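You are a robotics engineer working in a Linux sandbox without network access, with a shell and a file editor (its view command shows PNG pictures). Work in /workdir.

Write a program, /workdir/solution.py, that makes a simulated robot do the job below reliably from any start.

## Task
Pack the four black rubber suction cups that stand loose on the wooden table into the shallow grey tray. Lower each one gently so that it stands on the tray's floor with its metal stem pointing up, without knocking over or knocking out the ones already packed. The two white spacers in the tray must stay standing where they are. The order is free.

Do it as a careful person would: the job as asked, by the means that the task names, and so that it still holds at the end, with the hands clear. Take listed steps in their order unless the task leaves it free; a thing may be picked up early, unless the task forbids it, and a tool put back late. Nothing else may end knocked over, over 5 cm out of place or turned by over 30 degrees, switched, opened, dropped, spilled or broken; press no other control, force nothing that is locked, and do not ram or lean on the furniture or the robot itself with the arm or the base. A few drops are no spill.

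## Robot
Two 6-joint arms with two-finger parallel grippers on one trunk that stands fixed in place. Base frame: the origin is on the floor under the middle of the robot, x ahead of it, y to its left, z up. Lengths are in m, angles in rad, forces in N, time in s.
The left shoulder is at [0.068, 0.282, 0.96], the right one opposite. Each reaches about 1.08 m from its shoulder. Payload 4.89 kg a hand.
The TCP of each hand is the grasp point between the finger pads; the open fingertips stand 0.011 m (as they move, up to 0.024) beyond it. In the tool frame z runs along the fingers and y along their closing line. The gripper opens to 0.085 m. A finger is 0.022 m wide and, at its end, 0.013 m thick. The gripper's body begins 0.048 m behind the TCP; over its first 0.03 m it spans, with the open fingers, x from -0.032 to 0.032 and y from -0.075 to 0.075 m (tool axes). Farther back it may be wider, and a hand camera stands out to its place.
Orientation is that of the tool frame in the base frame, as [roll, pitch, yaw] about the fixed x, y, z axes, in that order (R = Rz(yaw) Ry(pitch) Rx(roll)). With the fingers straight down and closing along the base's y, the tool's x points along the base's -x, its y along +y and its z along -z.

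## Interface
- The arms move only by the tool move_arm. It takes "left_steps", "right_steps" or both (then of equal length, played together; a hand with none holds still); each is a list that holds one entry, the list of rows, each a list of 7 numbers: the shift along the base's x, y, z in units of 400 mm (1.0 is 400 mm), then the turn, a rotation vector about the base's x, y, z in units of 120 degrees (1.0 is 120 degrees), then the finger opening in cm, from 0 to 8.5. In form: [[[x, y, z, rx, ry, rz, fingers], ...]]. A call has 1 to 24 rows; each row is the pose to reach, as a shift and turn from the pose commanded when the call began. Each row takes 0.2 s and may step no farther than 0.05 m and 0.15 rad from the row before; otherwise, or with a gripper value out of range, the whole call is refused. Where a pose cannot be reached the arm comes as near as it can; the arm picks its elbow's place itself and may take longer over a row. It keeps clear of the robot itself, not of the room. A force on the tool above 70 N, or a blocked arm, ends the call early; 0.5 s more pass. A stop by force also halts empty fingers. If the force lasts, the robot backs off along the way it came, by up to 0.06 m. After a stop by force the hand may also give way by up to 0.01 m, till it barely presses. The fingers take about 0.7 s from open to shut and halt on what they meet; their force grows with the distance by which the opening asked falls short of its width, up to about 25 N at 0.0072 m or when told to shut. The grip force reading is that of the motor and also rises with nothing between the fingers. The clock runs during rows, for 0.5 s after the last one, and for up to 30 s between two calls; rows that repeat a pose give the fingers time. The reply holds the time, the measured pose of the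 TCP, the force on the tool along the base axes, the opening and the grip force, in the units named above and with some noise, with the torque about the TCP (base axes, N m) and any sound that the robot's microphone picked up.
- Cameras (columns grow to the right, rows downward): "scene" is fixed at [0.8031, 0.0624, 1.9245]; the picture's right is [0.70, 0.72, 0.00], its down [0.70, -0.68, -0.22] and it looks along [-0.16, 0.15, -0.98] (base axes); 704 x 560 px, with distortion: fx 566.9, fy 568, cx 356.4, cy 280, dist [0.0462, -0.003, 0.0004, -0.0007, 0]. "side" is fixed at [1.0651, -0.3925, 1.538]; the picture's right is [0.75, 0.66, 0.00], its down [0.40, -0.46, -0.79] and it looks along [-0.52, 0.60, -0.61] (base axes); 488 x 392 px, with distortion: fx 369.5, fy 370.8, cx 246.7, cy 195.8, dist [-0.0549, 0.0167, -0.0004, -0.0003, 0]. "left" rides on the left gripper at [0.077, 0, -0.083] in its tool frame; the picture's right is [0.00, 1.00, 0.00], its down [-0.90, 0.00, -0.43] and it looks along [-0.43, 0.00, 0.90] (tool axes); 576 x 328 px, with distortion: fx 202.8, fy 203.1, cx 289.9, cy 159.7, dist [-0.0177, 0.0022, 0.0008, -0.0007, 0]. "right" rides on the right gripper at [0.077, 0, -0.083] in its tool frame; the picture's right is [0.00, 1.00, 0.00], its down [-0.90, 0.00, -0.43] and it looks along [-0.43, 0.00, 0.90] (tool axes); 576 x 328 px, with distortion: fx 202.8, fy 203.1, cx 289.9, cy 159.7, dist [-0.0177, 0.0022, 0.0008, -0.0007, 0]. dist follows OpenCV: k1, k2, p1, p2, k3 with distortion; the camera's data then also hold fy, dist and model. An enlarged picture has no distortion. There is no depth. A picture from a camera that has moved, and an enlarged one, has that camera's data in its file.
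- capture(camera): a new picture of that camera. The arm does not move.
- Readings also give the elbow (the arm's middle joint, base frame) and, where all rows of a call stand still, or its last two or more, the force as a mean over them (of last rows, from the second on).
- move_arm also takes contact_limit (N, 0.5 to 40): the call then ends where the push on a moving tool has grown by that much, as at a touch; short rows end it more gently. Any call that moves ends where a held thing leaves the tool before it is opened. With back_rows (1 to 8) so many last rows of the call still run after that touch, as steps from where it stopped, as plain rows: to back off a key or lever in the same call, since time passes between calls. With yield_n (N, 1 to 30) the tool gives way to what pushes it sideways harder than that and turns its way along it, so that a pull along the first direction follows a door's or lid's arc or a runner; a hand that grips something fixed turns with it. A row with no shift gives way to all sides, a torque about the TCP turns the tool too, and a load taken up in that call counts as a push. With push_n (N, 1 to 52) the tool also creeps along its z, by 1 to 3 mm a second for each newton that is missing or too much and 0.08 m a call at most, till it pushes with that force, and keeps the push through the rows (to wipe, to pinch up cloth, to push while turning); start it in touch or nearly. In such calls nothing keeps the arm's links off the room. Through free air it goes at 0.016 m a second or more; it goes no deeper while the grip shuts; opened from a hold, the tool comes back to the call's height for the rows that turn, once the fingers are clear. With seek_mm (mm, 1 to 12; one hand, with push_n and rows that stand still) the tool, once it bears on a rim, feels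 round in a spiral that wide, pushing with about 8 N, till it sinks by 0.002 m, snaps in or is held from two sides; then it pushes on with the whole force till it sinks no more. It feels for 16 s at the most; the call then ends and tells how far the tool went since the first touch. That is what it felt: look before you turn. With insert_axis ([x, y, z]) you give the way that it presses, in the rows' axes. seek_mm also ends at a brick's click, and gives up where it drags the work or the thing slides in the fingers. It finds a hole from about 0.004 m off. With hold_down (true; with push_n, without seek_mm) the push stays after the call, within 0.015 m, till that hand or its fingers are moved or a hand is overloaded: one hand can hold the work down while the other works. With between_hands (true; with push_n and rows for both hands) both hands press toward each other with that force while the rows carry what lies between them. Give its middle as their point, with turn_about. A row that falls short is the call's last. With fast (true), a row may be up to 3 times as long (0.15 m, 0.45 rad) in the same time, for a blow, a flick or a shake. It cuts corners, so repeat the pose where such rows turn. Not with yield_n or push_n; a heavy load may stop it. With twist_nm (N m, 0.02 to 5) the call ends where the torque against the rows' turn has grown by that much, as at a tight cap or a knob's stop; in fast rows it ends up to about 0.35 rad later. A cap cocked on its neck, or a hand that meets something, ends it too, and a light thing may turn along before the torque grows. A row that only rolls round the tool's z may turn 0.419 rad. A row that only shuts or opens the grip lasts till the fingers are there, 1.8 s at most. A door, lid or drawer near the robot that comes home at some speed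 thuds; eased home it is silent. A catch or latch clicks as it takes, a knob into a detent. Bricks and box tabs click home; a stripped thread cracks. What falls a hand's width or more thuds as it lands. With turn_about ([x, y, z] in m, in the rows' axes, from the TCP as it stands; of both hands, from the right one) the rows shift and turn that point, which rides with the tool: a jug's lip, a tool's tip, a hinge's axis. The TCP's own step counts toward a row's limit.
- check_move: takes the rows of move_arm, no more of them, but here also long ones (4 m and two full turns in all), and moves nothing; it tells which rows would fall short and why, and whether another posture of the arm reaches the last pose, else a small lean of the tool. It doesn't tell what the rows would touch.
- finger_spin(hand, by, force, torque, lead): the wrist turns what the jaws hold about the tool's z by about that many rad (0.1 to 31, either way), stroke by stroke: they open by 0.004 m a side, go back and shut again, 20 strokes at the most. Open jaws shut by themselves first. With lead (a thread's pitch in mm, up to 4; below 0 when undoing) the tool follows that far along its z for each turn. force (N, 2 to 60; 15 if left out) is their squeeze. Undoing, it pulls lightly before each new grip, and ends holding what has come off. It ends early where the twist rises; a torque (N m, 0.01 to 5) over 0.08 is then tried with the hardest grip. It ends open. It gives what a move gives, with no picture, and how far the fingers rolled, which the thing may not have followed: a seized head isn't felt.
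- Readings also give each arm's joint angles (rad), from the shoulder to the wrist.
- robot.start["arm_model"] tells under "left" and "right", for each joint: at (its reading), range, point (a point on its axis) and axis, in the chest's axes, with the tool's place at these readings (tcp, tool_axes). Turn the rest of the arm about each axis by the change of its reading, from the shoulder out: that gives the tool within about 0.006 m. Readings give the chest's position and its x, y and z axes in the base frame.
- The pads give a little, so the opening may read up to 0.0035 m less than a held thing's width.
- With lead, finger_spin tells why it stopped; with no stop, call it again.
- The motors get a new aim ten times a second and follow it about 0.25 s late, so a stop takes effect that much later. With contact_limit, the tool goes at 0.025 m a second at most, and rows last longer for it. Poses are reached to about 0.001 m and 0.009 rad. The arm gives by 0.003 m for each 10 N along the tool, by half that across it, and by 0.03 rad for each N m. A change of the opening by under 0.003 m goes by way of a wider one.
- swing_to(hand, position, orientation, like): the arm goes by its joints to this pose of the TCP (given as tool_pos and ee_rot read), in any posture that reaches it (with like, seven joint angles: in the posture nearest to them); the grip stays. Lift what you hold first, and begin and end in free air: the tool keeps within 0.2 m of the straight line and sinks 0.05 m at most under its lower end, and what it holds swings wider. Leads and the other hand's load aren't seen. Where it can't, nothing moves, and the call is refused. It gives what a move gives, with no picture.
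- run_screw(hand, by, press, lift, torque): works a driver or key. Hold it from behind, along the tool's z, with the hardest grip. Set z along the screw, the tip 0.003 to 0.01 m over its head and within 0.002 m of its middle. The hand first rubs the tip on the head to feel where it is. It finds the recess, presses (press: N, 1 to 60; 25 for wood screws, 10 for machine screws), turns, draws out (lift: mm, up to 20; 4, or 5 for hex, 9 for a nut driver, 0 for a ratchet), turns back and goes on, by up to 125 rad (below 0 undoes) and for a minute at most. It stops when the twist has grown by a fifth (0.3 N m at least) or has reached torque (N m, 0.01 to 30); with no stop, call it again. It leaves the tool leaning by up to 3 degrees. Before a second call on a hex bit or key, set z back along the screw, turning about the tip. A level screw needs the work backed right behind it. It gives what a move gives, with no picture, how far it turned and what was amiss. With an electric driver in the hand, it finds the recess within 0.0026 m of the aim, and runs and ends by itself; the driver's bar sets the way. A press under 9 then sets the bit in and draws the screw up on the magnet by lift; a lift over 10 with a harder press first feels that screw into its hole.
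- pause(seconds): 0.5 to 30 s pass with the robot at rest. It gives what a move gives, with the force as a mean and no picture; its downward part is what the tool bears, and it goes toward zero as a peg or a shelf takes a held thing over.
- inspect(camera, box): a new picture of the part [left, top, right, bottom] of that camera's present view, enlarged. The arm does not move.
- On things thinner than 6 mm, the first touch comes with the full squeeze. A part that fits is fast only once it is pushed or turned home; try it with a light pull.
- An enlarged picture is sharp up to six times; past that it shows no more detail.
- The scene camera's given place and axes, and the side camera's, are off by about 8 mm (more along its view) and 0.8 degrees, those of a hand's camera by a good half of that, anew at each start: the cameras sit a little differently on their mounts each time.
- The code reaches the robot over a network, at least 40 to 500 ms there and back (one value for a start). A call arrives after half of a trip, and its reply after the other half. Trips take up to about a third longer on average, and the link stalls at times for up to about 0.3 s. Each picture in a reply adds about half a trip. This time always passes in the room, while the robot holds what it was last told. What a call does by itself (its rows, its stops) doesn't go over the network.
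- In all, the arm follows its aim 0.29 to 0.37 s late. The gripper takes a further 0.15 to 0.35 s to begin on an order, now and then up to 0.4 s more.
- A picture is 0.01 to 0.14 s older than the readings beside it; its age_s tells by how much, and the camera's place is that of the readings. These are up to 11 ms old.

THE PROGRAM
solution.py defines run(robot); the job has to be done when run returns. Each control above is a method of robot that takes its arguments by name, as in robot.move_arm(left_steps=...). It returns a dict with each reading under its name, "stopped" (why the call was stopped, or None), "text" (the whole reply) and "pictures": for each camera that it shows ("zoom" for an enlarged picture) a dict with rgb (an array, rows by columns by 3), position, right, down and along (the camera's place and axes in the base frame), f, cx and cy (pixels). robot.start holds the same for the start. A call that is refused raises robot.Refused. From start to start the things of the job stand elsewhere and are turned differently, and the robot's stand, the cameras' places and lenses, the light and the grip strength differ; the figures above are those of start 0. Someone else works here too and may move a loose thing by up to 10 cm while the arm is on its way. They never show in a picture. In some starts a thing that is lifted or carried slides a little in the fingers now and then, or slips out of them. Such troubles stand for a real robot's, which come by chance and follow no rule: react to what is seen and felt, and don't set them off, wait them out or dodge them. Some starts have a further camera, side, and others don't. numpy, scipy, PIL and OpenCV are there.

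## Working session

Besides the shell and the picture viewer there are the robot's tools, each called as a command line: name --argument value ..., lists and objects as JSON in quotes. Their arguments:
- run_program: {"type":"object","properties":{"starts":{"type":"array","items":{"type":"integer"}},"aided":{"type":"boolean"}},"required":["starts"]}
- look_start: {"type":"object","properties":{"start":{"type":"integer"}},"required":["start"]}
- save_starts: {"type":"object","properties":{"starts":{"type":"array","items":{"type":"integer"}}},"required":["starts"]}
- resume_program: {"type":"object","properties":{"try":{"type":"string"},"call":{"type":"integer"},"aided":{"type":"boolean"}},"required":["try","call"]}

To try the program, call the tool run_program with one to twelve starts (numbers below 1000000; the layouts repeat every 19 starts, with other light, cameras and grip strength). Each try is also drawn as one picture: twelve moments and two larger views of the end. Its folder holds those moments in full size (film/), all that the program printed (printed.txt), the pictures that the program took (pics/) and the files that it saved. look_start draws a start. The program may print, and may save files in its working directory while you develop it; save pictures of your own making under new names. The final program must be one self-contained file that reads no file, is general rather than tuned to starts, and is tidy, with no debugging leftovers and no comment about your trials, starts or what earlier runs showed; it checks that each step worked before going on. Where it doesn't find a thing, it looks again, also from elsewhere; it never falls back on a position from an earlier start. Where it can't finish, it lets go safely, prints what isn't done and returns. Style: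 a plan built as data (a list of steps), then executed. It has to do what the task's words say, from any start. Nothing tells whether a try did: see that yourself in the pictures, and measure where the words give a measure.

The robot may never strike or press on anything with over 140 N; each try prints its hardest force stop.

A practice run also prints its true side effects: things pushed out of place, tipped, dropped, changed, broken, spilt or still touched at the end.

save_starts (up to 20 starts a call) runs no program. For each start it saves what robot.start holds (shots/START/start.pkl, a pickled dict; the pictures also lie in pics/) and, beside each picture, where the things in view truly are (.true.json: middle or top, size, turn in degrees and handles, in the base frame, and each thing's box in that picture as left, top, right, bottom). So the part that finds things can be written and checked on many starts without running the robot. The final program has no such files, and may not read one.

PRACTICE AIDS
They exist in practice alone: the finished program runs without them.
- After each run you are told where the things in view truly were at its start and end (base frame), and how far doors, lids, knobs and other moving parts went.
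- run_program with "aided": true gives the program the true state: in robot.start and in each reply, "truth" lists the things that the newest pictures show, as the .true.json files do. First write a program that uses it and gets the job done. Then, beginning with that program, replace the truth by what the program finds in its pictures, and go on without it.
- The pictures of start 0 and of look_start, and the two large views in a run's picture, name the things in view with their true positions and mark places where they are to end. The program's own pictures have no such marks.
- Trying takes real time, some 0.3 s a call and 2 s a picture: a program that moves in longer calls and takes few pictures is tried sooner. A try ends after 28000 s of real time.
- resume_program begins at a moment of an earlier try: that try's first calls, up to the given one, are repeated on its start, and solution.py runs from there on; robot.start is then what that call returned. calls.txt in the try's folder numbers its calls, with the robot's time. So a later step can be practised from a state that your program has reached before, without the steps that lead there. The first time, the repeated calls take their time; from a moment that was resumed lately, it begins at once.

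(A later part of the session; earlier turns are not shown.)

```bash
cd /workdir && cat src/e_job.py src/z_dev.py
```

```text
# ---------------------------------------------------------------- the job

class Job:
    """What is known of the table, and the steps that plans are made of."""

    def __init__(self, robot):
        self.hands = [Hand(robot, "left"), Hand(robot, "right")]
        self.fixed = [Camera(robot, name) for name in ("scene", "side") if name in robot.start["pictures"]]
        self.ahead = np.array(robot.start["chest position"]) + [0.7, 0, 0]
        self.level = None  # the table's height
        self.level_felt = False
        self.chart = self.tray = self.carrying = None
        self.spacers, self.loose, self.packed = [], [], []
        self.set_down = []  # where cups were lowered into the tray

    # What is known.

    def at_level(self, point, height=0.0):
        return np.array([point[0], point[1], self.level + height])

    def over_tray(self, points):
        """Level distance from the tray's outer wall, below zero inside."""
        return tray_distance(self.tray.inverse().carry(points)[..., :2])

    def support(self, point):
        """The spot on the table or the tray's floor under a point."""
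        return self.at_level(point, TRAY_FLOOR if self.tray and self.over_tray(point) < 0 else 0.0)

    def stands_in_tray(self, cup):
        return (cup.tilt < MOST_TILT and abs(cup.point[2] - self.level - TRAY_FLOOR) < 0.005
                and self.over_tray(cup.point) < 0.002 - TRAY_WALL - CUP_RADIUS)

    def tops(self, but=None, rim=True):
        """Points on top of all that stands on the table, but for one cup."""
        parts = [self.chart.tops()]
        parts += [cup.carry(part[::2]) for cup in self.loose + self.packed if cup is not but for part in CUP_PARTS]
        parts += [foot + lathe([(SPACER_RADIUS, SPACER_HEIGHT), (0.005, SPACER_HEIGHT)], 16) for foot in self.spacers]
        if rim:
            corners = hull(tray_outline(0)[:, :2])
            wall = np.linspace(corners, np.roll(corners, 1, axis=0), 2)
            wall = np.vstack([np.linspace(a, b, int(gap(a, b) / 0.004) + 1) for a, b in zip(*wall)])
            parts.append(self.tray.carry(np.column_stack([wall, np.full(len(wall), TRAY_RIM)])))
        return np.vstack(parts)

    def free_spot(self, near, hand, but=None):
        """A bare place on the table, in easy reach and close to a point."""
        steps = np.arange(-0.4, 0.4, 0.01)
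        spots = self.at_level(near) + np.array([[x, y, 0] for x, y in product(steps, steps)])
        room = np.minimum.reduce([cKDTree(self.tops(but)[:, :2]).query(spots[:, :2])[0],
                                  self.chart.from_edge(spots) - 0.02, self.over_tray(spots)])
        cost = (np.linalg.norm(spots - near, axis=1) + 20 * np.maximum(0.07 - room, 0)
                + 5 * np.maximum(np.linalg.norm(spots - hand.base, axis=1) - 0.8, 0))
        return spots[cost.argmin()]

    def awkwardness(self, hand, tool, opening, tops):
        """The arm's strain in a pose, plus a cost for coming close to things."""
        strain = hand.strain(tool)
        if strain == np.inf:
            return np.inf
        points = tool.carry(hand_points(opening))
        if points[:, 2].min() < self.support(tool.point)[2] + 0.002:
            return np.inf
        return strain + 30 * max(1 - clearance(points, tops) / 0.012, 0) ** 2

    def best_rest(self, hand, hold, goal, tops):
        """The handiest way to let go of a cup at a goal, as (cost, the cup's pose)."""
        foot = goal + CUP_RADIUS * np.hypot(*hold.slant[:2, 2]) * UP
        yaw = bearing(goal - hand.base) - bearing(hold.slant @ hold.tool.axes[:, 1]) + np.pi / 2
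        rests = [Pose(foot, turn((yaw + swing) * UP) @ hold.slant) for swing in np.radians(np.arange(-90, 91, 15))]
        return min(((self.awkwardness(hand, rest @ hold.tool, hold.opening, tops), rest) for rest in rests),
                   key=lambda pair: pair[0])

    def best_hold(self, hand, cup, goal):
        """The handiest way to bring a cup to a goal, as (cost, hold, the cup's pose there)."""
        tops, options = self.tops(but=cup), []
        for lean in LEANS:
            holds = stem_holds(lean)
            costs = [hold.cost + self.awkwardness(hand, cup @ hold.tool, hold.opening, tops) for hold in holds]
            hold = holds[int(np.argmin(costs))]
            cost, rest = self.best_rest(hand, hold, goal, tops)
            options.append((min(costs) + cost, hold, rest))
        return min(options, key=lambda option: option[0])

    def route(self, errand, start):
        """A smooth, low way for the cup's foot that keeps off other things and the table's edge."""
        ends = np.array([start[:2], errand.goal[:2]])
        pulls = np.array(list(product(np.linspace(-1, 1, 9), repeat=2))) * np.clip(gap(*ends), 0.08, 0.25)
        share = np.linspace(0, 1, 41)[:, None, None, None]
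        ways = ((1 - share) ** 2 * (ends[0] + share * (2 * ends[0] + 3 * pulls[:, None]))
                + share ** 2 * (ends[1] + (1 - share) * (2 * ends[1] + 3 * pulls[None]))).reshape(41, -1, 2)
        ways = np.concatenate([ways, np.full(ways.shape[:2] + (1,), self.level)], axis=-1)
        things = cKDTree(self.tops(but=errand.cup, rim=False)[:, :2])
        room = things.query(ways[..., :2], distance_upper_bound=0.08)[0] - CUP_RADIUS
        wall = self.over_tray(ways)
        reach = np.linalg.norm(ways - errand.hand.base, axis=-1)
        risk = (1 + 40 * np.maximum(1 - room / 0.035, 0) ** 2
                + 12 * np.clip((CUP_RADIUS + 0.012 - np.abs(wall)) / 0.012, 0, 1)
                + 40 * np.maximum(1 - self.chart.from_edge(ways) / 0.07, 0) ** 2
                + 2000 * np.maximum(reach - max(reach[0, 0], reach[-1, 0], 0.8), 0))
        best = ((risk[1:] + risk[:-1]) * np.linalg.norm(np.diff(ways, axis=0), axis=-1)).sum(axis=0).argmin()
        tight = room[:, best] < np.where(wall[:, best] < 0, 0.007, 0.015)
        tight = ndimage.uniform_filter1d(ndimage.maximum_filter1d(np.float32(tight), 9), 5)
        return ways[:, best] + np.outer(LOW_CARRY + tight * (HIGH_CARRY - LOW_CARRY), UP)

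    # Looking.

    def go_look(self, hand, spot, distance, yaw=None):
        """Bring one hand's camera over a spot, with the other hand out of the way."""
        for other in self.hands:
            if other is not hand:
                self.park(other)
        hand.rise(self.level + 0.09)
        hand.opening = TRAVEL_OPENING
        hand.move(hand.lookout(spot, distance, yaw))
        return hand.camera.look()

    def sight(self, hand, near, distance=0.2, yaw=None):
        """Measure the loose cup that is nearest to where one was last seen."""
        view = self.go_look(hand, self.support(near.point), distance, yaw)
        spots = [spot for spot in dark_spots(view, self.at_level(near.point), 0.16)
                 if all(gap(spot, cup.point) > 0.02 for cup in self.packed + self.loose if cup is not near)]
        for spot in sorted(spots, key=lambda spot: gap(spot, near.point))[:3]:
            cup = hand.camera.measure(self.support(spot))
            if cup:
                moved = gap(cup.point, near.point)
                near.point, near.axes = cup.point, cup.axes
                self.chart.note(view, self.loose + self.packed, self.tray)
                return moved
        raise Setback("a cup is no longer where it was seen")

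    def search(self, camera):
        """Add what one picture shows to the survey."""
        view, seen = camera.look(), []
        levels = self.ahead[2] + np.array([0, -0.15, -0.3, 0.15]) if self.level is None else [self.level]
        for level in levels:
            for spot in dark_spots(view, np.append(self.ahead[:2], level), Chart.HALF):
                wanted = (0.3 < min(gap(spot, hand.base) for hand in self.hands) < 1.12
                          and all(gap(spot, cup.point) > 0.036 for cup in self.loose))
                if wanted and len(self.loose + seen) < CUP_COUNT:
                    seen += filter(None, [camera.measure(spot, 0.02)])
            if seen:
                break
        if self.level is None:
            if not seen:
                return
            self.level = float(np.median([cup.point[2] for cup in seen]))
        for cup in seen:
            height = self.level + CUP_RADIUS * np.sin(cup.tilt)
            self.loose.append(Pose(view.on_level(view.project(cup.point), height), cup.axes))
        self.tray = self.tray or find_tray(view, self.at_level(self.ahead), 0.7)
        self.chart = self.chart or Chart(self.at_level(self.ahead))
        self.chart.note(view, self.loose, self.tray)

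    # Steps that prepare and end the work.

    def park(self, hand):
        if np.linalg.norm(hand.pose.point - hand.home.point) > 0.02:
            if self.level is not None:
                hand.rise(self.level + 0.09)
            hand.move(hand.home)

    def survey(self):
        """Find the tray and the cups: with the fixed cameras, and what they miss with the hands."""
        self.chart, self.tray, self.loose, self.packed = None, None, [], []
        sweep = [(hand, self.ahead + [x, y * np.sign(hand.base[1]), 0])
                 for hand in self.hands for x, y in ((-0.05, 0.15), (0.17, 0.15), (0.17, 0.55), (-0.05, 0.55))]
        for camera, spot in [(camera, None) for camera in self.fixed] + [(hand.camera, spot) for hand, spot in sweep]:
            if spot is not None:
                for hand in self.hands:
                    if hand is not camera.hand:
                        self.park(hand)
                camera.hand.move(camera.hand.lookout(spot if self.level is None else self.at_level(spot), 0.32, 0))
            self.search(camera)
            if self.tray and len(self.loose) >= CUP_COUNT:
                return
        if not self.tray or not self.loose:
            raise Setback("the tray or the cups cannot be seen")

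    def feel_level(self, hand, cup):
        """Touch the bare table beside a cup with shut fingers to learn its height."""
        expected = cup.point[2] - self.support(cup.point)[2] + self.level
        spot = self.free_spot(cup.point, hand)
        over = Pose(np.append(spot[:2], expected + TIP + 0.014), attitude(bearing(spot - hand.base), 0))
        hand.opening = 0.008
        hand.move(over.shifted(0.05 * UP), over, pace=0.03)
        touched = hand.creep(-0.028 * UP, 0.0008)
        level = hand.pose.point[2] - TIP
        hand.rise(expected + 0.09)
        if not touched or abs(level - expected) > 0.012:
            raise Setback("the table was not felt where it was seen")
        self.tray.point[2] = self.chart.middle[2] = self.level = level
        self.level_felt = True

    def calibrate(self, hand):
        """Find how a hand's camera sits on its mount, from three sides of one cup."""
        if hand.calibrated:
            return
        cup = min(self.loose + self.packed, key=lambda cup: gap(cup.point, hand.base) + cup.tilt)
        yaw, sightings = bearing(cup.point - hand.base), []
        for swing in (0, -0.7, 0.7, 0, -0.7, 0.7):
            if self.sight(hand, cup, 0.17 if sightings else 0.2, yaw + swing) > 0.014:
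                sightings = []
            view = hand.camera.close
            sightings.append((view.given, view.pose.inverse().carry(cup.point)))
            if len(sightings) == 3:
                break
        if not self.level_felt:
            self.feel_level(hand, cup)
        foot = self.support(cup.point)[2] + CUP_RADIUS * np.sin(cup.tilt)
        foot_slack = 0.0003 if cup.tilt < MOST_TILT else 0.01

        def misses(guess):
            error, place = guess[:6], guess[6:]
            seen = [given.nudged(error).carry(local) - place for given, local in sightings]
            return np.concatenate([np.ravel(seen) / 0.0004, error / ([0.004] * 3 + [0.006] * 3),
                                   [(place[2] - foot) / foot_slack]])

        fit = least_squares(misses, np.append(np.zeros(6), cup.point), x_scale=0.001)
        if len(sightings) < 3 or np.abs(fit.fun).max() > 4:
            raise Setback("the views of a cup do not agree")
        hand.camera.mount_error, hand.calibrated = fit.x[:6], True
        cup.point = fit.x[6:]

    def inspect_tray(self):
        """Measure the tray and the spacers, and tell the packed cups from the loose ones."""
        hand = min(self.hands, key=lambda hand: gap(hand.base, self.tray.point) - 0.05 * hand.calibrated)
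        self.calibrate(hand)
        across = wrapped(2 * bearing(self.tray.axes[:, 1])) / 2
        for swing in (0, 0.4, -0.4):
            view = self.go_look(hand, self.tray.point, 0.26, across + swing)
            tray = find_tray(view, self.tray.point, 0.2)
            self.spacers = find_spacers(view, tray) if tray else []
            if len(self.spacers) == SPACER_COUNT:
                break
        if not tray:
            raise Setback("the tray is no longer where it was seen")
        self.tray = tray
        spots = [spot for spot in dark_spots(view, tray.point, 0.2) if self.over_tray(spot) < 0.03]
        cups = [cup for cup in (hand.camera.measure(self.support(spot)) for spot in spots) if cup]
        others = self.loose + self.packed
        for cup in cups:
            others.sort(key=lambda other: gap(other.point, cup.point))
            others = others[1:] if others and gap(others[0].point, cup.point) < 0.045 else others
        self.packed = [cup for cup in cups
                       if self.stands_in_tray(cup) and any(gap(cup.point, spot) < 0.008 for spot in self.set_down)]
        self.loose = others + [cup for cup in cups if all(cup is not packed for packed in self.packed)]
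        self.chart.note(view, self.loose + self.packed, tray)

    # Steps of an errand.

    def find_cup(self, errand):
        """Look at the cup from close by, and choose the hold."""
        self.calibrate(errand.hand)
        if self.sight(errand.hand, errand.cup) > 0.04:
            self.sight(errand.hand, errand.cup)
        cost, errand.hold, errand.rest = self.best_hold(errand.hand, errand.cup, errand.goal)
        if cost == np.inf:
            toward = errand.cup.point + 0.25 * unit(self.tray.point - errand.cup.point)
            errand.goal = self.free_spot(toward, errand.hand, but=errand.cup)
            cost, errand.hold, errand.rest = self.best_hold(errand.hand, errand.cup, errand.goal)
        if cost == np.inf:
            raise Setback("a cup is out of reach")

    def check_cup(self, errand, within):
        """Measure the cup afresh; it must not have been moved."""
        cup = errand.hand.camera.measure(self.support(errand.cup.point), 0.008)
        if not cup or np.linalg.norm(cup.point - errand.cup.point) > within:
            raise Setback("the cup was moved")
        errand.cup.point = cup.point

    def grasp_pose(self, errand):
        """Where the tool takes the cup; one that stands is known to be upright on its support."""
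        cup = errand.cup
        if cup.tilt < MOST_TILT:
            cup = Pose(self.support(cup.point), turn(bearing(cup.axes[:, 0]) * UP))
        return cup @ errand.hold.tool

    def reach_for_cup(self, errand):
        """Bring the open fingers round the cup, watching it on the way."""
        hand = errand.hand
        hand.opening = errand.hold.opening
        tool = self.grasp_pose(errand)
        back = unit(UP - tool.axes[:, 2])
        hand.move(tool.shifted(0.05 * back), tool.shifted(0.02 * back), pace=0.03)
        self.check_cup(errand, 0.005)
        tool = self.grasp_pose(errand)
        hand.settle(tool.shifted(0.02 * back), 0.003)
        if hand.creep(tool.point - hand.pose.point, 0.0025):
            raise Setback("the fingers met something on their way down")
        self.check_cup(errand, 0.003)
        hand.settle(self.grasp_pose(errand))

    def holds_cup(self, errand):
        return abs(errand.hand.width - errand.hold.width) < 0.004

    def take_cup(self, errand):
        """Shut the fingers, which centres the cup between them."""
        hand = errand.hand
        standing = self.grasp_pose(errand) @ errand.hold.tool.inverse()
        hand.grip(0)
        if not self.holds_cup(errand):
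            hand.grip(errand.hold.opening)
            raise Setback("the fingers did not shut on the cup as they should")
        offset = hand.pose.inverse().carry(standing.point) * [1, 0, 1]
        errand.hold.tool = Pose(offset, errand.hold.tool.axes.T).inverse()
        self.carrying = errand

    def carry_cup(self, errand):
        """Lift the cup a little and bring it over its goal."""
        hand, tool = errand.hand, errand.hold.tool
        cup = hand.pose @ tool.inverse()
        way = self.route(errand, cup.point)
        way[:, 2] = np.maximum(way[:, 2], np.linspace(cup.point[2] + 0.012, self.level, len(way)))
        axes = Slerp([0, 1], Rotation.from_matrix([cup.axes, errand.rest.axes]))(np.linspace(0, 1, len(way)))
        path = [Pose(point, one) @ tool for point, one in zip(way, axes.as_matrix())]
        hand.move(path[0], pace=0.01)
        if self.holds_cup(errand):
            hand.move(*path[1:], pace=0.025)
        if not self.holds_cup(errand):
            raise Setback("the cup slipped out of the fingers")

    def check_slot(self, errand):
        """See that the tray is still there and that no other cup has come into the slot."""
        if self.over_tray(errand.goal) > 0:
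            return
        view = errand.hand.camera.look()
        tray = find_tray(view, self.tray.point, 0.2)
        if tray and gap(tray.point, self.tray.point) > 0.01:
            self.tray = tray
            raise Setback("the tray was moved")
        errand.hand.camera.enlarge((errand.hand.pose @ errand.hold.tool.inverse()).point, 0.008)

    def lower_cup(self, errand):
        """Down until the cup is felt to stand."""
        hand = errand.hand
        tool = errand.rest @ errand.hold.tool
        hand.move(tool.shifted(0.011 * UP), pace=0.008)
        hand.settle(tool.shifted(0.011 * UP), 0.002)
        touched = hand.creep(tool.point - 0.004 * UP - hand.pose.point, 0.0007)
        if not self.holds_cup(errand):
            raise Setback("the cup slipped out of the fingers")
        if not touched:
            raise Setback("the cup was not felt to stand")

    def release_cup(self, errand):
        hand = errand.hand
        hand.grip(errand.hold.opening - 0.004)
        self.carrying = None
        errand.cup.point, errand.cup.axes = errand.rest.point, errand.rest.axes
        hand.rise(hand.pose.point[2] + 0.05)

    def confirm_cup(self, errand):
        """See that the cup stands where it was put."""
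        cup = errand.hand.camera.measure(errand.goal)
        if not cup or cup.tilt > MOST_TILT:
            raise Setback("the cup is not seen standing where it was put")
        errand.cup.point, errand.cup.axes = cup.point, cup.axes
        if self.stands_in_tray(cup):
            self.set_down.append(cup.point)
            self.packed.append(errand.cup)
            self.loose = [other for other in self.loose if other is not errand.cup]

    def divert(self, errand):
        """Make a free spot on the table the goal of a cup that is still held."""
        errand.goal = self.free_spot(errand.hand.pose.point, errand.hand, but=errand.cup)
        errand.rest = self.best_rest(errand.hand, errand.hold, errand.goal, self.tops(but=errand.cup))[1]

    def let_go(self, errand):
        errand.hand.grip(errand.hold.opening - 0.004)
        self.carrying = None

    # Plans: lists of (step, its arguments).

    def parking_plan(self):
        return [(self.park, hand) for hand in self.hands]

    def survey_plan(self):
        return self.parking_plan() + [(self.survey,), (self.inspect_tray,)]

    def packing_plan(self):
        """Each loose cup gets the nearest slot and the handier arm; cups over the tray go first."""
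        if not self.loose:
            return []
        slots = plan_slots(self.tray, self.spacers, self.packed, max(CUP_COUNT - len(self.packed), len(self.loose)))
        slots = min(permutations(slots, len(self.loose)),
                    key=lambda order: sum(gap(cup.point, slot) ** 2 for cup, slot in zip(self.loose, order)))
        errands = []
        for cup, slot in zip(self.loose, slots):
            hand = min(self.hands, key=lambda hand: (self.best_hold(hand, cup, slot)[0] - hand.calibrated,
                                                     gap(cup.point, hand.base)))
            errands.append(Errand(hand, cup, slot))
        errands.sort(key=lambda errand: (self.over_tray(errand.cup.point) > CUP_RADIUS,
                                         not errand.hand.calibrated, errand.hand.name,
                                         gap(errand.goal, self.tray.point)))
        steps = [self.find_cup, self.reach_for_cup, self.take_cup, self.carry_cup,
                 self.check_slot, self.lower_cup, self.release_cup, self.confirm_cup]
        return [(step, errand) for errand in errands for step in steps]

    def rescue_plan(self):
        """After a setback: a cup that is still held is set down on the table."""
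        errand = self.carrying
        if errand is None:
            return []
        if not self.holds_cup(errand):
            return [(self.let_go, errand)]
        return [(step, errand) for step in (self.divert, self.carry_cup, self.lower_cup, self.release_cup)]

    def left_undone(self):
        missing = [f"only {len(self.packed)} of {CUP_COUNT} cups are seen standing in the tray"
                   ] * (len(self.packed) < CUP_COUNT)
        return missing + [f"only {len(self.spacers)} of {SPACER_COUNT} spacers are seen standing"
                          ] * (len(self.spacers) < SPACER_COUNT)


def execute(plan, refused):
    """Run the steps in order; says whether all of them worked."""
    for step, *arguments in plan:
        try:
            step(*arguments)
        except (Setback, refused) as setback:
            print(f"{step.__name__}: {setback}")
            return False
    return True


def run(robot):
    job = Job(robot)
    for _ in range(ROUNDS):
        if execute(job.survey_plan(), robot.Refused):
            plan = job.packing_plan()
            if not plan:
                break
            execute(plan, robot.Refused)
        for _ in range(2):
            execute(job.rescue_plan(), robot.Refused)
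        if job.carrying:
            execute([(job.let_go, job.carrying)], robot.Refused)
    execute(job.parking_plan(), robot.Refused)
    undone = job.left_undone()
    print("Not done: " + "; ".join(undone) if undone else "All four cups stand in the tray.")


# ---- development tracing
import time as _t
def _f(p): return np.round(1000*np.asarray(p),1).tolist()
def _d(c): return None if c is None else '%s t%.1f y%.0f'%(_f(c.point),np.degrees(c.tilt),np.degrees(bearing(c.axes[:,0]))%60)
_q=[0]
_quality=CupFinder.quality
def _qq(self,cup):
    q=_quality(self,cup);_q[0]=max(_q[0],q);return q
CupFinder.quality=_qq
_measure=Camera.measure
def _m(self,spot,reach=0.012):
    _q[0]=0;c=_measure(self,spot,reach);print('    measure',self.name,_f(spot),'->',_d(c),'q%.2f'%_q[0]);return c
Camera.measure=_m
def _wrap(name):
    f=getattr(Job,name)
    def g(self,*a,**k):
        t=_t.process_time()
        try: return f(self,*a,**k)
        finally:
            e=a[0] if a and isinstance(a[0],Errand) else None
            h=e.hand if e else a[0] if a and isinstance(a[0],Hand) else None
            s='%s clock %s cpu %.1f'%(name,max(x.reading['clock'] for x in self.hands),_t.process_time()-t)
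            if h: s+=' %s %s w%.1f F%s'%(h.name,_f(h.pose.point),1000*h.width,h.reading[h.name+'_contact_force'])
            if name=='find_cup' and e.hold: s+=' lean %.0f goal %s stretch %.3f %.3f'%(180-np.degrees(e.hold.tool.tilt),_f(e.goal),h.stretch(e.cup@e.hold.tool),h.stretch(e.rest@e.hold.tool))
            if name=='reach_for_cup': s+=' err %s'%_f(h.pose.point-self.grasp_pose(e).point)
            if name=='lower_cup': s+=' err %s'%_f(h.pose.point-(e.rest@e.hold.tool).point)
            if name=='calibrate': s+=' mount %s'%_f(h.camera.mount_error)
            if name in('survey','feel_level','inspect_tray') and self.tray: s+=' level %.4f tray %s %.1f spacers %s loose %s packed %d'%(self.level,_f(self.tray.point),np.degrees(bearing(self.tray.axes[:,0])),[_f(x[:2]) for x in self.spacers],[_f(c.point[:2]) for c in self.loose],len(self.packed))
            if not(name=='calibrate' and _t.process_time()-t<.01): print(s)
    g.__name__=name;setattr(Job,name,g)
for _n in 'survey feel_level calibrate inspect_tray find_cup reach_for_cup take_cup carry_cup check_slot lower_cup release_cup confirm_cup divert packing_plan'.split(): _wrap(_n)
_route=Job.route
def _r(self,e,s):
    w=_route(self,e,s);print('    route',[np.round(1000*p).astype(int).tolist() for p in w[::8]],'max z',round(w[:,2].max(),3));return w
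Job.route=_r
_run=run
def run(robot):
    import sys,io,contextlib
    out=sys.stdout
    with open('trace.txt','w',buffering=1) as f, contextlib.redirect_stdout(f): _run(robot)
    import re
    print(''.join(l[:150].rstrip()+'\n' for l in open('trace.txt') if re.match(r'\w+:|All|Not|DROP',l)))
```

run_program --starts '[1,2,3,4,5,6]'

```text
start 1: the program ran to its end; ended at 401 s after 196 calls; force stops 0; side effects: none; picture: runs/005_start1/film.png
truly, at the start (base frame, m): spare suction cup middle [0.704, 0.198, 0.934], turned 123.0 degrees; seal tray top [0.8, -0.135, 0.924], turned -90.0 degrees; spare suction cup middle [0.874, 0.178, 0.934], turned -139.0 degrees; spare suction cup middle [0.866, -0.503, 0.934], turned -175.0 degrees; spare suction cup middle [0.837, -0.427, 0.934], turned 145.0 degrees; white nylon spacer middle [0.825, -0.05, 0.936], turned -90.0 degrees; white nylon spacer middle [0.775, -0.22, 0.936], turned -90.0 degrees; brass thumb nut middle [0.78, -0.455, 0.928], turned -90.0 degrees; grey seal tray middle [0.8, -0.135, 0.927], turned -90.0 degrees
truly, at the end (base frame, m): spare suction cup middle [0.784, -0.081, 0.938], turned 116.0 degrees; seal tray top [0.801, -0.134, 0.924], turned -90.0 degrees; spare suction cup middle [0.82, -0.12, 0.938], turned -130.0 degrees; spare suction cup middle [0.821, -0.199, 0.938], turned -133.0 degrees; spare suction cup middle [0.784, -0.16, 0.938], turned 171.0 degrees; white nylon spacer middle [0.826, -0.05, 0.936], turned -90.0 degrees; white nylon spacer middle [0.776, -0.22, 0.936], turned -90.0 degrees
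truly, parts that move: roller wheel turns from 0 (shut) to 360 (open) degrees: 0 at the start, 0 to 0 on the way, 0 at the end
carry_cup: stopped in row 13 (right hand): the held thing left the tool; the commanded pose is now the measured one
confirm_cup: the cup is not seen standing where it was put
carry_cup: stopped in row 13 (left hand): the held thing left the tool; the commanded pose is now the measured one
All four cups stand in the tray.

start 2: the program ran to its end; ended at 237 s after 112 calls; force stops 0; side effects: none; picture: runs/005_start2/film.png
truly, at the start (base frame, m): spare suction cup middle [0.625, -0.14, 0.934], turned 38.0 degrees; seal tray top [0.8, -0.227, 0.924], turned -90.0 degrees; spare suction cup middle [0.65, 0.074, 0.934], turned -73.0 degrees; spare suction cup middle [0.679, -0.381, 0.934], turned 27.0 degrees; spare suction cup middle [0.775, -0.611, 0.934], turned -121.0 degrees; white nylon spacer middle [0.825, -0.142, 0.936], turned -90.0 degrees; white nylon spacer middle [0.775, -0.312, 0.936], turned -90.0 degrees; brass thumb nut middle [0.78, -0.547, 0.928], turned -90.0 degrees
truly, at the end (base frame, m): spare suction cup middle [0.82, -0.21, 0.938], turned 45.0 degrees; seal tray top [0.8, -0.227, 0.924], turned -90.0 degrees; spare suction cup middle [0.783, -0.171, 0.938], turned -71.0 degrees; spare suction cup middle [0.783, -0.25, 0.938], turned 43.0 degrees; spare suction cup middle [0.819, -0.288, 0.938], turned -81.0 degrees; white nylon spacer middle [0.825, -0.142, 0.936], turned -90.0 degrees; white nylon spacer middle [0.775, -0.312, 0.936], turned -90.0 degrees
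All four cups stand in the tray.

start 3: the program ran to its end; ended at 299 s after 151 calls; force stops 0; side effects: none; picture: runs/005_start3/film.png
truly, at the start (base frame, m): spare suction cup middle [0.86, 0.269, 0.934], turned 115.0 degrees; seal tray top [0.75, 0.174, 0.924], turned -90.0 degrees; spare suction cup middle [0.671, 0.4, 0.934], turned -166.0 degrees; spare suction cup middle [0.844, -0.043, 0.934], turned -116.0 degrees; spare suction cup middle [0.871, 0.127, 0.934], turned -108.0 degrees; white nylon spacer middle [0.775, 0.259, 0.936], turned -90.0 degrees; white nylon spacer middle [0.725, 0.089, 0.936], turned -90.0 degrees; brass thumb nut middle [0.73, -0.146, 0.928], turned -90.0 degrees; grey seal tray middle [0.75, 0.174, 0.927], turned -90.0 degrees; roller wheel middle [0.88, 0.55, 0.936], turned to 0.0 degrees (shut 0.0, open 360.0)
truly, at the end (base frame, m): spare suction cup middle [0.769, 0.192, 0.938], turned 132.0 degrees; seal tray top [0.75, 0.174, 0.924], turned -90.0 degrees; spare suction cup middle [0.734, 0.23, 0.938], turned -166.0 degrees; spare suction cup middle [0.769, 0.115, 0.938], turned -113.0 degrees; spare suction cup middle [0.733, 0.153, 0.938], turned -112.0 degrees; white nylon spacer middle [0.775, 0.259, 0.936], turned -90.0 degrees; white nylon spacer middle [0.725, 0.089, 0.936], turned -90.0 degrees
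truly, parts that move: roller wheel turns from 0 (shut) to 360 (open) degrees: 0 at the start, 0 to 0 on the way, 0 at the end
reach_for_cup: the cup was moved
carry_cup: stopped in row 12 (left hand): the held thing left the tool; the commanded pose is now the measured one
All four cups stand in the tray.

start 4: the program ran to its end; ended at 258 s after 123 calls; force stops 0; side effects: none; picture: runs/005_start4/film.png
truly, at the start (base frame, m): spare suction cup middle [0.742, 0.342, 0.934], turned 21.0 degrees; seal tray top [0.678, 0.05, 0.924], turned -90.0 degrees; spare suction cup middle [0.823, 0.373, 0.934], turned 29.0 degrees; spare suction cup middle [0.683, -0.141, 0.934], turned -3.0 degrees; spare suction cup middle [0.571, -0.243, 0.934], turned 79.0 degrees; white nylon spacer middle [0.703, 0.135, 0.936], turned -90.0 degrees; white nylon spacer middle [0.653, -0.035, 0.936], turned -90.0 degrees; brass thumb nut middle [0.658, -0.27, 0.928], turned -90.0 degrees; grey seal tray middle [0.678, 0.05, 0.927], turned -90.0 degrees
truly, at the end (base frame, m): spare suction cup middle [0.66, 0.107, 0.938], turned 17.0 degrees; seal tray top [0.678, 0.05, 0.924], turned -90.0 degrees; spare suction cup middle [0.696, 0.067, 0.938], turned 1.0 degrees; spare suction cup middle [0.696, -0.008, 0.938], turned 9.0 degrees; spare suction cup middle [0.658, 0.031, 0.938], turned 117.0 degrees; white nylon spacer middle [0.703, 0.135, 0.936], turned -90.0 degrees; white nylon spacer middle [0.653, -0.034, 0.936], turned -90.0 degrees; brass thumb nut middle [0.658, -0.27, 0.928], turned -90.0 degrees
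truly, parts that move: roller wheel turns from 0 (shut) to 360 (open) degrees: 0 at the start, 0 to 0 on the way, 0 at the end
reach_for_cup: the cup was moved
All four cups stand in the tray.

start 5: the program ran to its end; ended at 222 s after 118 calls; force stops 0; side effects: none; picture: runs/005_start5/film.png
truly, at the start (base frame, m): spare suction cup middle [0.582, 0.158, 0.934], turned -32.0 degrees; seal tray top [0.7, -0.072, 0.924], turned -90.0 degrees; spare suction cup middle [0.821, 0.026, 0.934], turned 10.0 degrees; spare suction cup middle [0.694, -0.478, 0.934], turned 78.0 degrees; spare suction cup middle [0.67, -0.248, 0.934], turned -156.0 degrees; white nylon spacer middle [0.725, 0.013, 0.936], turned -90.0 degrees; white nylon spacer middle [0.675, -0.157, 0.936], turned -90.0 degrees; brass thumb nut middle [0.68, -0.392, 0.928], turned -90.0 degrees; grey seal tray middle [0.7, -0.072, 0.927], turned -90.0 degrees
truly, at the end (base frame, m): spare suction cup middle [0.682, -0.014, 0.938], turned -57.0 degrees; seal tray top [0.701, -0.073, 0.924], turned -90.0 degrees; spare suction cup middle [0.718, -0.054, 0.938], turned -6.0 degrees; spare suction cup middle [0.719, -0.131, 0.938], turned 114.0 degrees; spare suction cup middle [0.683, -0.093, 0.938], turned -122.0 degrees; white nylon spacer middle [0.726, 0.012, 0.936], turned -90.0 degrees; white nylon spacer middle [0.676, -0.158, 0.936], turned -90.0 degrees; brass thumb nut middle [0.68, -0.392, 0.928], turned -90.0 degrees
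truly, parts that move: roller wheel turns from 0 (shut) to 360 (open) degrees: 0 at the start, 0 to 0 on the way, 0 at the end
All four cups stand in the tray.

start 6: the program ran to its end; ended at 208 s after 106 calls; force stops 0; side effects: none; picture: runs/005_start6/film.png
truly, at the start (base frame, m): spare suction cup middle [0.643, 0.027, 0.934], turned -86.0 degrees; seal tray top [0.8, -0.124, 0.924], turned -90.0 degrees; spare suction cup middle [0.716, 0.134, 0.934], turned -87.0 degrees; spare suction cup middle [0.62, -0.402, 0.934], turned 162.0 degrees; spare suction cup middle [0.872, -0.553, 0.934], turned -35.0 degrees; white nylon spacer middle [0.825, -0.039, 0.936], turned -90.0 degrees; white nylon spacer middle [0.775, -0.209, 0.936], turned -90.0 degrees; brass thumb nut middle [0.78, -0.444, 0.928], turned -90.0 degrees
truly, at the end (base frame, m): spare suction cup middle [0.82, -0.107, 0.938], turned -128.0 degrees; seal tray top [0.8, -0.124, 0.924], turned -90.0 degrees; spare suction cup middle [0.783, -0.068, 0.938], turned -123.0 degrees; spare suction cup middle [0.784, -0.146, 0.938], turned 171.0 degrees; spare suction cup middle [0.821, -0.186, 0.938], turned -14.0 degrees; white nylon spacer middle [0.825, -0.039, 0.936], turned -90.0 degrees; white nylon spacer middle [0.775, -0.209, 0.936], turned -90.0 degrees
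All four cups stand in the tray.
```

```bash
cd /workdir && cat runs/005_start1/trace.txt | cut -c1-260
```

```text
    measure scene [844.1, -478.0, 960.0] -> [854.9, -494.4, 934.5] t1.7 y32 q0.95
    measure scene [816.1, -406.0, 960.0] -> [826.7, -419.1, 936.1] t2.0 y56 q0.96
    measure scene [858.1, 168.0, 960.0] -> [875.0, 177.9, 921.5] t0.6 y10 q0.88
    measure scene [696.1, 190.0, 960.0] -> [705.5, 199.7, 921.6] t0.7 y32 q0.93
survey clock 6.4 cpu 5.1 level 0.9281 tray [797.4, -133.2, 928.1] 91.7 spacers [] loose [[857.0, -497.2], [829.1, -421.9], [872.5, 176.6], [704.1, 198.2]] packed 0
    measure right [837.1, -427.9, 928.1] -> [843.7, -428.4, 912.6] t0.9 y54 q0.92
    measure right [837.7, -430.4, 928.1] -> [841.7, -432.2, 912.5] t0.6 y56 q0.95
    measure right [839.7, -428.2, 928.1] -> [842.7, -423.2, 912.4] t0.7 y54 q0.89
feel_level clock 39.2 cpu 0.1 right [803.2, -342.7, 1002.6] w8.0 F[1.0, -0.2, -0.7] level 0.9200 tray [797.4, -133.2, 920.0] 91.7 spacers [] loose [[857.0, -497.2], [842.7, -423.2], [872.5, 176.6], [704.1, 198.2]] packed 0
calibrate clock 39.2 cpu 2.1 right [803.2, -342.7, 1002.6] w8.0 F[1.0, -0.2, -0.7] mount [0.4, -2.7, -9.8, 1.5, 2.4, -0.4]
inspect_tray clock 44.2 cpu 3.1 level 0.9200 tray [801.4, -136.5, 920.0] 89.9 spacers [[824.4, -51.5], [774.4, -221.5]] loose [[857.0, -497.2], [836.9, -427.2], [872.5, 176.6], [704.1, 198.2]] packed 0
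packing_plan clock 44.2 cpu 5.1
    measure right [834.9, -427.2, 920.0] -> [836.9, -427.3, 920.1] t0.6 y54 q0.92
find_cup clock 53.8 cpu 1.0 right [872.4, -426.3, 1034.2] w30.1 F[0.1, 0.4, -0.5] lean 0 goal [783.3, -159.9, 924.0] stretch 0.866 0.860
    measure right [836.9, -427.3, 920.0] -> [836.9, -427.1, 920.6] t0.5 y52 q0.95
    measure right [836.9, -427.1, 920.0] -> [836.8, -426.5, 921.2] t0.6 y50 q0.95
reach_for_cup clock 65.7 cpu 0.8 right [836.9, -426.4, 963.7] w30.1 F[-0.7, 0.7, -0.2] err [0.1, 0.1, 0.5]
take_cup clock 67.5 cpu 0.0 right [836.9, -426.4, 963.6] w10.3 F[-0.3, -0.4, -0.3]
    route [[837, -426, 946], [747, -302, 946], [701, -224, 946], [694, -182, 946], [723, -164, 946], [783, -160, 946]] max z 0.946
carry_cup clock 75.5 cpu 0.6 right [783.1, -160.7, 988.4] w10.3 F[0.0, -1.0, -0.4]
check_slot clock 75.5 cpu 0.6 right [783.1, -160.7, 988.4] w10.3 F[0.0, -1.0, -0.4]
lower_cup clock 83.7 cpu 0.0 right [783.6, -159.8, 967.6] w10.3 F[0.1, 0.0, 0.3] err [0.1, 0.0, 0.0]
release_cup clock 87.7 cpu 0.0 right [783.7, -159.8, 1017.7] w26.4 F[0.3, 0.1, 0.3]
    measure right [783.3, -159.9, 924.0] -> [783.1, -160.1, 924.5] t0.3 y18 q0.87
confirm_cup clock 87.7 cpu 0.3 right [783.7, -159.8, 1017.7] w26.4 F[0.3, 0.1, 0.3]
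    measure right [700.1, 192.2, 920.0] -> [703.7, 197.4, 920.8] t0.6 y30 q0.94
find_cup clock 91.9 cpu 1.0 right [699.5, 195.6, 1038.0] w30.0 F[0.5, -0.5, 0.2] lean 10 goal [783.3, -81.8, 924.0] stretch 0.947 0.834
    measure right [703.7, 197.4, 920.0] -> [703.6, 197.8, 920.9] t0.3 y28 q0.92
    measure right [703.6, 197.8, 920.0] -> [703.4, 198.2, 920.9] t0.1 y28 q0.95
reach_for_cup clock 104.0 cpu 1.0 right [699.5, 196.6, 963.7] w30.0 F[0.3, 0.1, 0.6] err [-0.3, 0.5, 0.0]
take_cup clock 105.8 cpu 0.0 right [699.5, 196.5, 964.0] w10.5 F[-0.2, -0.6, 0.3]
    route [[703, 199, 946], [700, 73, 946], [695, -8, 946], [701, -55, 946], [727, -77, 946], [783, -82, 946]] max z 0.946
carry_cup clock 113.3 cpu 0.6 right [781.1, -83.5, 990.3] w10.5 F[-0.1, -0.3, -0.4]
check_slot clock 113.3 cpu 0.6 right [781.1, -83.5, 990.3] w10.5 F[-0.1, -0.3, -0.4]
lower_cup clock 120.7 cpu 0.1 right [779.1, -83.0, 968.0] w10.5 F[-0.1, 0.2, 0.1] err [-0.4, 0.6, -0.0]
release_cup clock 124.8 cpu 0.0 right [778.2, -85.0, 1017.4] w26.4 F[-0.9, -0.1, 0.0]
    measure right [783.3, -81.8, 924.0] -> [782.9, -81.1, 925.3] t0.5 y22 q0.95
confirm_cup clock 124.8 cpu 0.4 right [778.2, -85.0, 1017.4] w26.4 F[-0.9, -0.1, 0.0]
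    measure right [861.0, -503.2, 920.0] -> [865.8, -503.5, 920.6] t0.5 y30 q0.94
find_cup clock 129.3 cpu 1.2 right [875.2, -496.0, 1037.6] w30.5 F[0.3, -0.6, 0.3] lean 0 goal [819.8, -198.6, 924.0] stretch 0.908 0.886
    measure right [865.8, -503.5, 920.0] -> [865.9, -503.0, 920.9] t0.6 y32 q0.97
    measure right [865.9, -503.0, 920.0] -> [865.7, -502.8, 921.0] t0.7 y32 q0.94
reach_for_cup clock 137.7 cpu 1.1 right [866.3, -503.1, 963.3] w30.5 F[-0.2, 0.0, 0.2] err [0.6, -0.3, 0.1]
take_cup clock 140.1 cpu 0.0 right [866.3, -503.1, 963.5] w10.4 F[-0.1, -0.7, 0.6]
    route [[866, -503, 946], [861, -375, 946], [850, -288, 946], [836, -234, 946], [825, -206, 946], [820, -199, 946]] max z 0.946
carry_cup clock 146.3 cpu 0.6 right [846.0, -263.9, 986.6] w0.0 F[-0.7, 0.4, 0.9]
carry_cup: stopped in row 13 (right hand): the held thing left the tool; the commanded pose is now the measured one
    measure scene [854.1, -370.0, 920.0] -> [856.9, -373.2, 920.5] t0.3 y40 q0.96
    measure scene [872.1, 176.0, 920.0] -> [875.5, 178.3, 920.1] t0.6 y10 q0.86
    measure scene [780.1, -78.0, 920.0] -> [782.3, -79.6, 924.1] t0.4 y26 q0.94
    measure scene [778.1, -158.0, 920.0] -> [781.1, -158.4, 924.9] t0.4 y20 q0.96
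survey clock 154.3 cpu 6.9 level 0.9200 tray [802.4, -133.7, 920.0] 89.4 spacers [[824.4, -51.5], [774.4, -221.5]] loose [[857.0, -373.4], [875.5, 178.3], [783.4, -79.8], [782.4, -159.0]] packed 0
    measure right [779.6, -84.0, 924.0] -> [783.4, -81.5, 923.9] t0.4 y28 q0.91
    measure right [779.6, -160.0, 924.0] -> [783.0, -160.6, 924.5] t0.7 y20 q0.90
inspect_tray clock 166.8 cpu 2.2 level 0.9200 tray [801.6, -136.0, 920.0] 89.9 spacers [[824.6, -51.0], [774.6, -221.0]] loose [[857.0, -373.4], [875.5, 178.3]] packed 2
packing_plan clock 166.8 cpu 2.7
    measure right [857.0, -375.4, 920.0] -> [861.6, -375.2, 920.3] t0.5 y38 q0.87
find_cup clock 175.4 cpu 1.2 right [875.3, -371.8, 1039.3] w30.1 F[-0.2, -0.6, 0.0] lean 0 goal [820.0, -198.6, 924.0] stretch 0.897 0.887
    measure right [861.6, -375.2, 920.0] -> [861.8, -374.4, 920.7] t0.5 y36 q0.98
    measure right [861.8, -374.4, 920.0] -> [861.4, -374.3, 921.3] t0.7 y38 q0.94
reach_for_cup clock 186.4 cpu 1.1 right [861.6, -375.1, 963.0] w30.1 F[0.2, -1.0, -0.7] err [0.2, -0.8, -0.2]
take_cup clock 188.3 cpu 0.0 right [861.5, -375.1, 963.2] w10.4 F[1.1, 0.6, -0.7]
    route [[861, -375, 946], [844, -361, 946], [840, -326, 946], [841, -280, 946], [837, -234, 946], [820, -199, 946]] max z 0.946
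carry_cup clock 194.9 cpu 0.5 right [821.7, -197.9, 988.7] w10.4 F[-0.4, -0.2, -0.6]
check_slot clock 194.9 cpu 0.6 right [821.7, -197.9, 988.7] w10.4 F[-0.4, -0.2, -0.6]
lower_cup clock 203.2 cpu 0.0 right [820.4, -197.8, 967.1] w10.4 F[1.3, 0.6, 0.1] err [-0.2, 0.7, -0.1]
release_cup clock 207.2 cpu 0.0 right [821.3, -198.1, 1018.4] w26.6 F[-1.0, -0.3, 0.3]
    measure right [820.0, -198.6, 924.0] -> [818.7, -198.5, 925.1] t132.1 y6 q0.84
confirm_cup clock 207.2 cpu 1.7 right [821.3, -198.1, 1018.4] w26.6 F[-1.0, -0.3, 0.3]
confirm_cup: the cup is not seen standing where it was put
    measure scene [872.1, 176.0, 920.0] -> [875.5, 178.3, 920.1] t0.6 y10 q0.86
    measure scene [816.1, -196.0, 920.0] -> [817.9, -196.6, 924.1] t0.4 y16 q0.95
    measure scene [780.1, -158.0, 920.0] -> [781.7, -158.5, 924.4] t0.4 y20 q0.96
    measure scene [780.1, -80.0, 920.0] -> [782.4, -79.6, 924.8] t0.4 y26 q0.94
survey clock 213.3 cpu 7.5 level 0.9200 tray [802.7, -133.2, 920.0] 89.7 spacers [[824.6, -51.0], [774.6, -221.0]] loose [[875.5, 178.3], [819.2, -197.2], [782.9, -159.0], [783.7, -79.9]] packed 0
    measure right [815.7, -198.1, 924.0] -> [819.6, -198.3, 925.6] t0.4 y16 q0.95
    measure right [779.7, -84.1, 924.0] -> [783.6, -81.5, 923.8] t0.5 y28 q0.91
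    measure right [779.7, -160.1, 924.0] -> [783.4, -160.6, 924.4] t0.7 y20 q0.89
inspect_tray clock 226.4 cpu 3.1 level 0.9200 tray [801.7, -136.1, 920.0] 90.0 spacers [[824.7, -51.1], [774.7, -221.1]] loose [[875.5, 178.3], [819.6, -198.3]] packed 2
packing_plan clock 226.4 cpu 3.0
    measure right [815.6, -200.3, 924.0] -> [820.3, -198.2, 924.3] t0.4 y14 q0.85
find_cup clock 235.8 cpu 1.5 right [837.4, -192.5, 1039.5] w30.4 F[0.7, 0.2, -0.2] lean 0 goal [820.3, -198.9, 924.0] stretch 0.886 0.887
    measure right [820.3, -198.2, 924.0] -> [819.9, -197.6, 924.7] t0.5 y12 q0.96
    measure right [819.9, -197.6, 924.0] -> [819.9, -197.6, 925.4] t0.8 y12 q0.91
reach_for_cup clock 246.2 cpu 1.1 right [819.9, -197.2, 967.0] w30.4 F[-0.4, -1.2, -0.3] err [-0.0, 0.4, -0.2]
take_cup clock 248.2 cpu 0.0 right [819.9, -197.3, 967.4] w10.4 F[0.0, 0.4, -0.3]
    route [[820, -197, 946], [820, -197, 946], [820, -198, 946], [820, -198, 946], [820, -199, 946], [820, -199, 946]] max z 0.946
carry_cup clock 253.2 cpu 0.5 right [819.7, -198.0, 990.7] w10.4 F[-0.2, 0.6, -0.1]
check_slot clock 253.2 cpu 0.9 right [819.7, -198.0, 990.7] w10.4 F[-0.2, 0.6, -0.1]
lower_cup clock 260.9 cpu 0.0 right [821.1, -199.8, 967.4] w10.4 F[0.3, 0.2, 0.6] err [0.7, -1.0, 0.0]
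release_cup clock 265.1 cpu 0.0 right [819.1, -198.9, 1016.7] w26.6 F[-0.6, 0.2, -1.1]
    measure right [820.3, -198.9, 924.0] -> [820.5, -199.1, 924.5] t0.1 y12 q0.87
confirm_cup clock 265.1 cpu 0.5 right [819.1, -198.9, 1016.7] w26.6 F[-0.6, 0.2, -1.1]
    measure left [869.5, 178.3, 920.0] -> [876.5, 175.5, 911.5] t0.7 y10 q0.92
    measure left [870.5, 181.5, 920.0] -> [875.3, 174.0, 912.7] t0.3 y12 q0.98
    measure left [869.3, 172.0, 920.0] -> [878.3, 177.3, 912.5] t0.1 y8 q0.93
calibrate clock 284.9 cpu 3.3 left [885.6, 178.3, 1013.6] w30.1 F[0.6, 0.2, 0.4] mount [1.4, 3.1, -7.6, 0.0, 0.0, 0.2]
    measure left [870.8, 179.4, 920.0] -> [875.1, 177.3, 919.6] t0.6 y12 q0.90
find_cup clock 289.7 cpu 4.6 left [891.7, 172.7, 1037.1] w30.1 F[0.2, 0.0, 0.6] lean 20 goal [819.5, -121.2, 924.0] stretch 0.846 0.935
    measure left [875.1, 177.3, 920.0] -> [874.3, 177.6, 920.6] t0.3 y10 q0.93
    measure left [874.3, 177.6, 920.0] -> [874.4, 177.7, 920.3] t0.2 y10 q0.92
reach_for_cup clock 303.1 cpu 1.1 left [866.3, 174.9, 962.9] w30.1 F[-0.4, -0.3, 0.0] err [-0.0, -1.1, -0.6]
take_cup clock 304.9 cpu 0.0 left [866.3, 174.8, 963.1] w10.2 F[0.3, -1.4, 0.8]
    route [[875, 177, 946], [773, 50, 946], [702, -36, 946], [677, -88, 946], [711, -114, 954], [819, -121, 966]] max z 0.966
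carry_cup clock 311.1 cpu 0.6 left [725.2, 5.6, 988.6] w0.0 F[0.1, 0.0, -0.8]
carry_cup: stopped in row 13 (left hand): the held thing left the tool; the commanded pose is now the measured one
    measure scene [816.1, -196.0, 920.0] -> [818.1, -198.0, 924.1] t0.4 y16 q0.95
    measure scene [780.1, -156.0, 920.0] -> [781.5, -158.1, 924.7] t0.4 y20 q0.96
    measure scene [802.1, 82.0, 920.0] -> [804.7, 83.1, 920.2] t0.6 y4 q0.92
    measure scene [780.1, -78.0, 920.0] -> [782.5, -79.3, 924.4] t0.4 y26 q0.94
survey clock 319.4 cpu 7.0 level 0.9200 tray [802.7, -133.4, 920.0] 89.5 spacers [[824.7, -51.1], [774.7, -221.1]] loose [[819.3, -198.6], [782.8, -158.7], [804.7, 83.1], [783.7, -79.5]] packed 0
    measure right [815.3, -199.9, 924.0] -> [819.7, -200.1, 924.8] t0.8 y16 q0.94
    measure right [779.3, -83.9, 924.0] -> [783.2, -81.4, 923.9] t0.3 y28 q0.90
    measure right [779.3, -159.9, 924.0] -> [783.0, -160.5, 924.4] t0.7 y20 q0.92
inspect_tray clock 331.9 cpu 2.8 level 0.9200 tray [801.3, -135.9, 920.0] 89.9 spacers [[824.3, -50.9], [774.3, -220.9]] loose [[804.7, 83.1]] packed 3
packing_plan clock 331.9 cpu 1.4
    measure right [798.7, 77.1, 920.0] -> [803.7, 81.8, 920.7] t0.3 y6 q0.94
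find_cup clock 340.1 cpu 1.4 right [802.1, 80.7, 1042.0] w30.5 F[-0.2, 0.0, -0.1] lean 10 goal [819.1, -121.0, 924.0] stretch 0.958 0.854
    measure right [803.7, 81.8, 920.0] -> [803.5, 82.2, 921.0] t0.4 y2 q0.94
    measure right [803.5, 82.2, 920.0] -> [803.6, 82.4, 921.2] t0.3 y2 q0.90
reach_for_cup clock 350.8 cpu 1.2 right [799.5, 82.4, 963.7] w30.5 F[0.2, 0.3, 1.2] err [0.1, 0.4, 0.0]
take_cup clock 353.5 cpu 0.0 right [799.6, 82.3, 963.5] w10.3 F[-0.5, 0.3, -1.0]
    route [[804, 83, 946], [786, 81, 946], [824, 33, 946], [872, -35, 946], [886, -95, 946], [819, -121, 946]] max z 0.946
carry_cup clock 360.9 cpu 0.6 right [814.8, -123.8, 988.9] w10.3 F[0.0, -0.1, 1.1]
check_slot clock 360.9 cpu 0.7 right [814.8, -123.8, 988.9] w10.3 F[0.0, -0.1, 1.1]
lower_cup clock 368.6 cpu 0.0 right [815.6, -122.0, 967.5] w10.3 F[-0.5, -0.2, 0.2] err [0.2, 0.5, 0.0]
release_cup clock 372.8 cpu 0.0 right [815.8, -122.1, 1017.7] w26.2 F[-1.0, 0.1, 0.1]
    measure right [819.1, -121.0, 924.0] -> [819.3, -120.4, 924.6] t0.5 y20 q0.93
confirm_cup clock 372.8 cpu 0.6 right [815.8, -122.1, 1017.7] w26.2 F[-1.0, 0.1, 0.1]
    measure scene [816.1, -196.0, 920.0] -> [818.0, -197.9, 924.4] t0.4 y16 q0.95
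    measure scene [816.1, -118.0, 920.0] -> [818.2, -119.1, 923.6] t0.4 y20 q0.93
    measure scene [780.1, -156.0, 920.0] -> [781.5, -158.1, 924.8] t0.3 y20 q0.96
    measure scene [780.1, -78.0, 920.0] -> [782.6, -79.3, 924.3] t0.4 y26 q0.93
survey clock 378.1 cpu 7.6 level 0.9200 tray [802.8, -132.7, 920.0] 89.5 spacers [[824.3, -50.9], [774.3, -220.9]] loose [[819.4, -198.6], [819.3, -119.5], [782.8, -158.7], [783.7, -79.5]] packed 0
    measure right [815.9, -199.6, 924.0] -> [819.7, -199.7, 926.0] t0.6 y16 q1.00
    measure right [815.9, -121.6, 924.0] -> [819.3, -120.9, 924.3] t0.6 y22 q0.89
    measure right [779.9, -83.6, 924.0] -> [783.6, -81.3, 923.8] t0.5 y28 q0.92
    measure right [779.9, -159.6, 924.0] -> [783.4, -160.3, 924.3] t0.7 y20 q0.90
inspect_tray clock 391.3 cpu 3.7 level 0.9200 tray [801.9, -135.6, 920.0] 90.0 spacers [[824.9, -50.6], [774.9, -220.6]] loose [] packed 4
packing_plan clock 391.3 cpu 0.0
All four cups stand in the tray.
```

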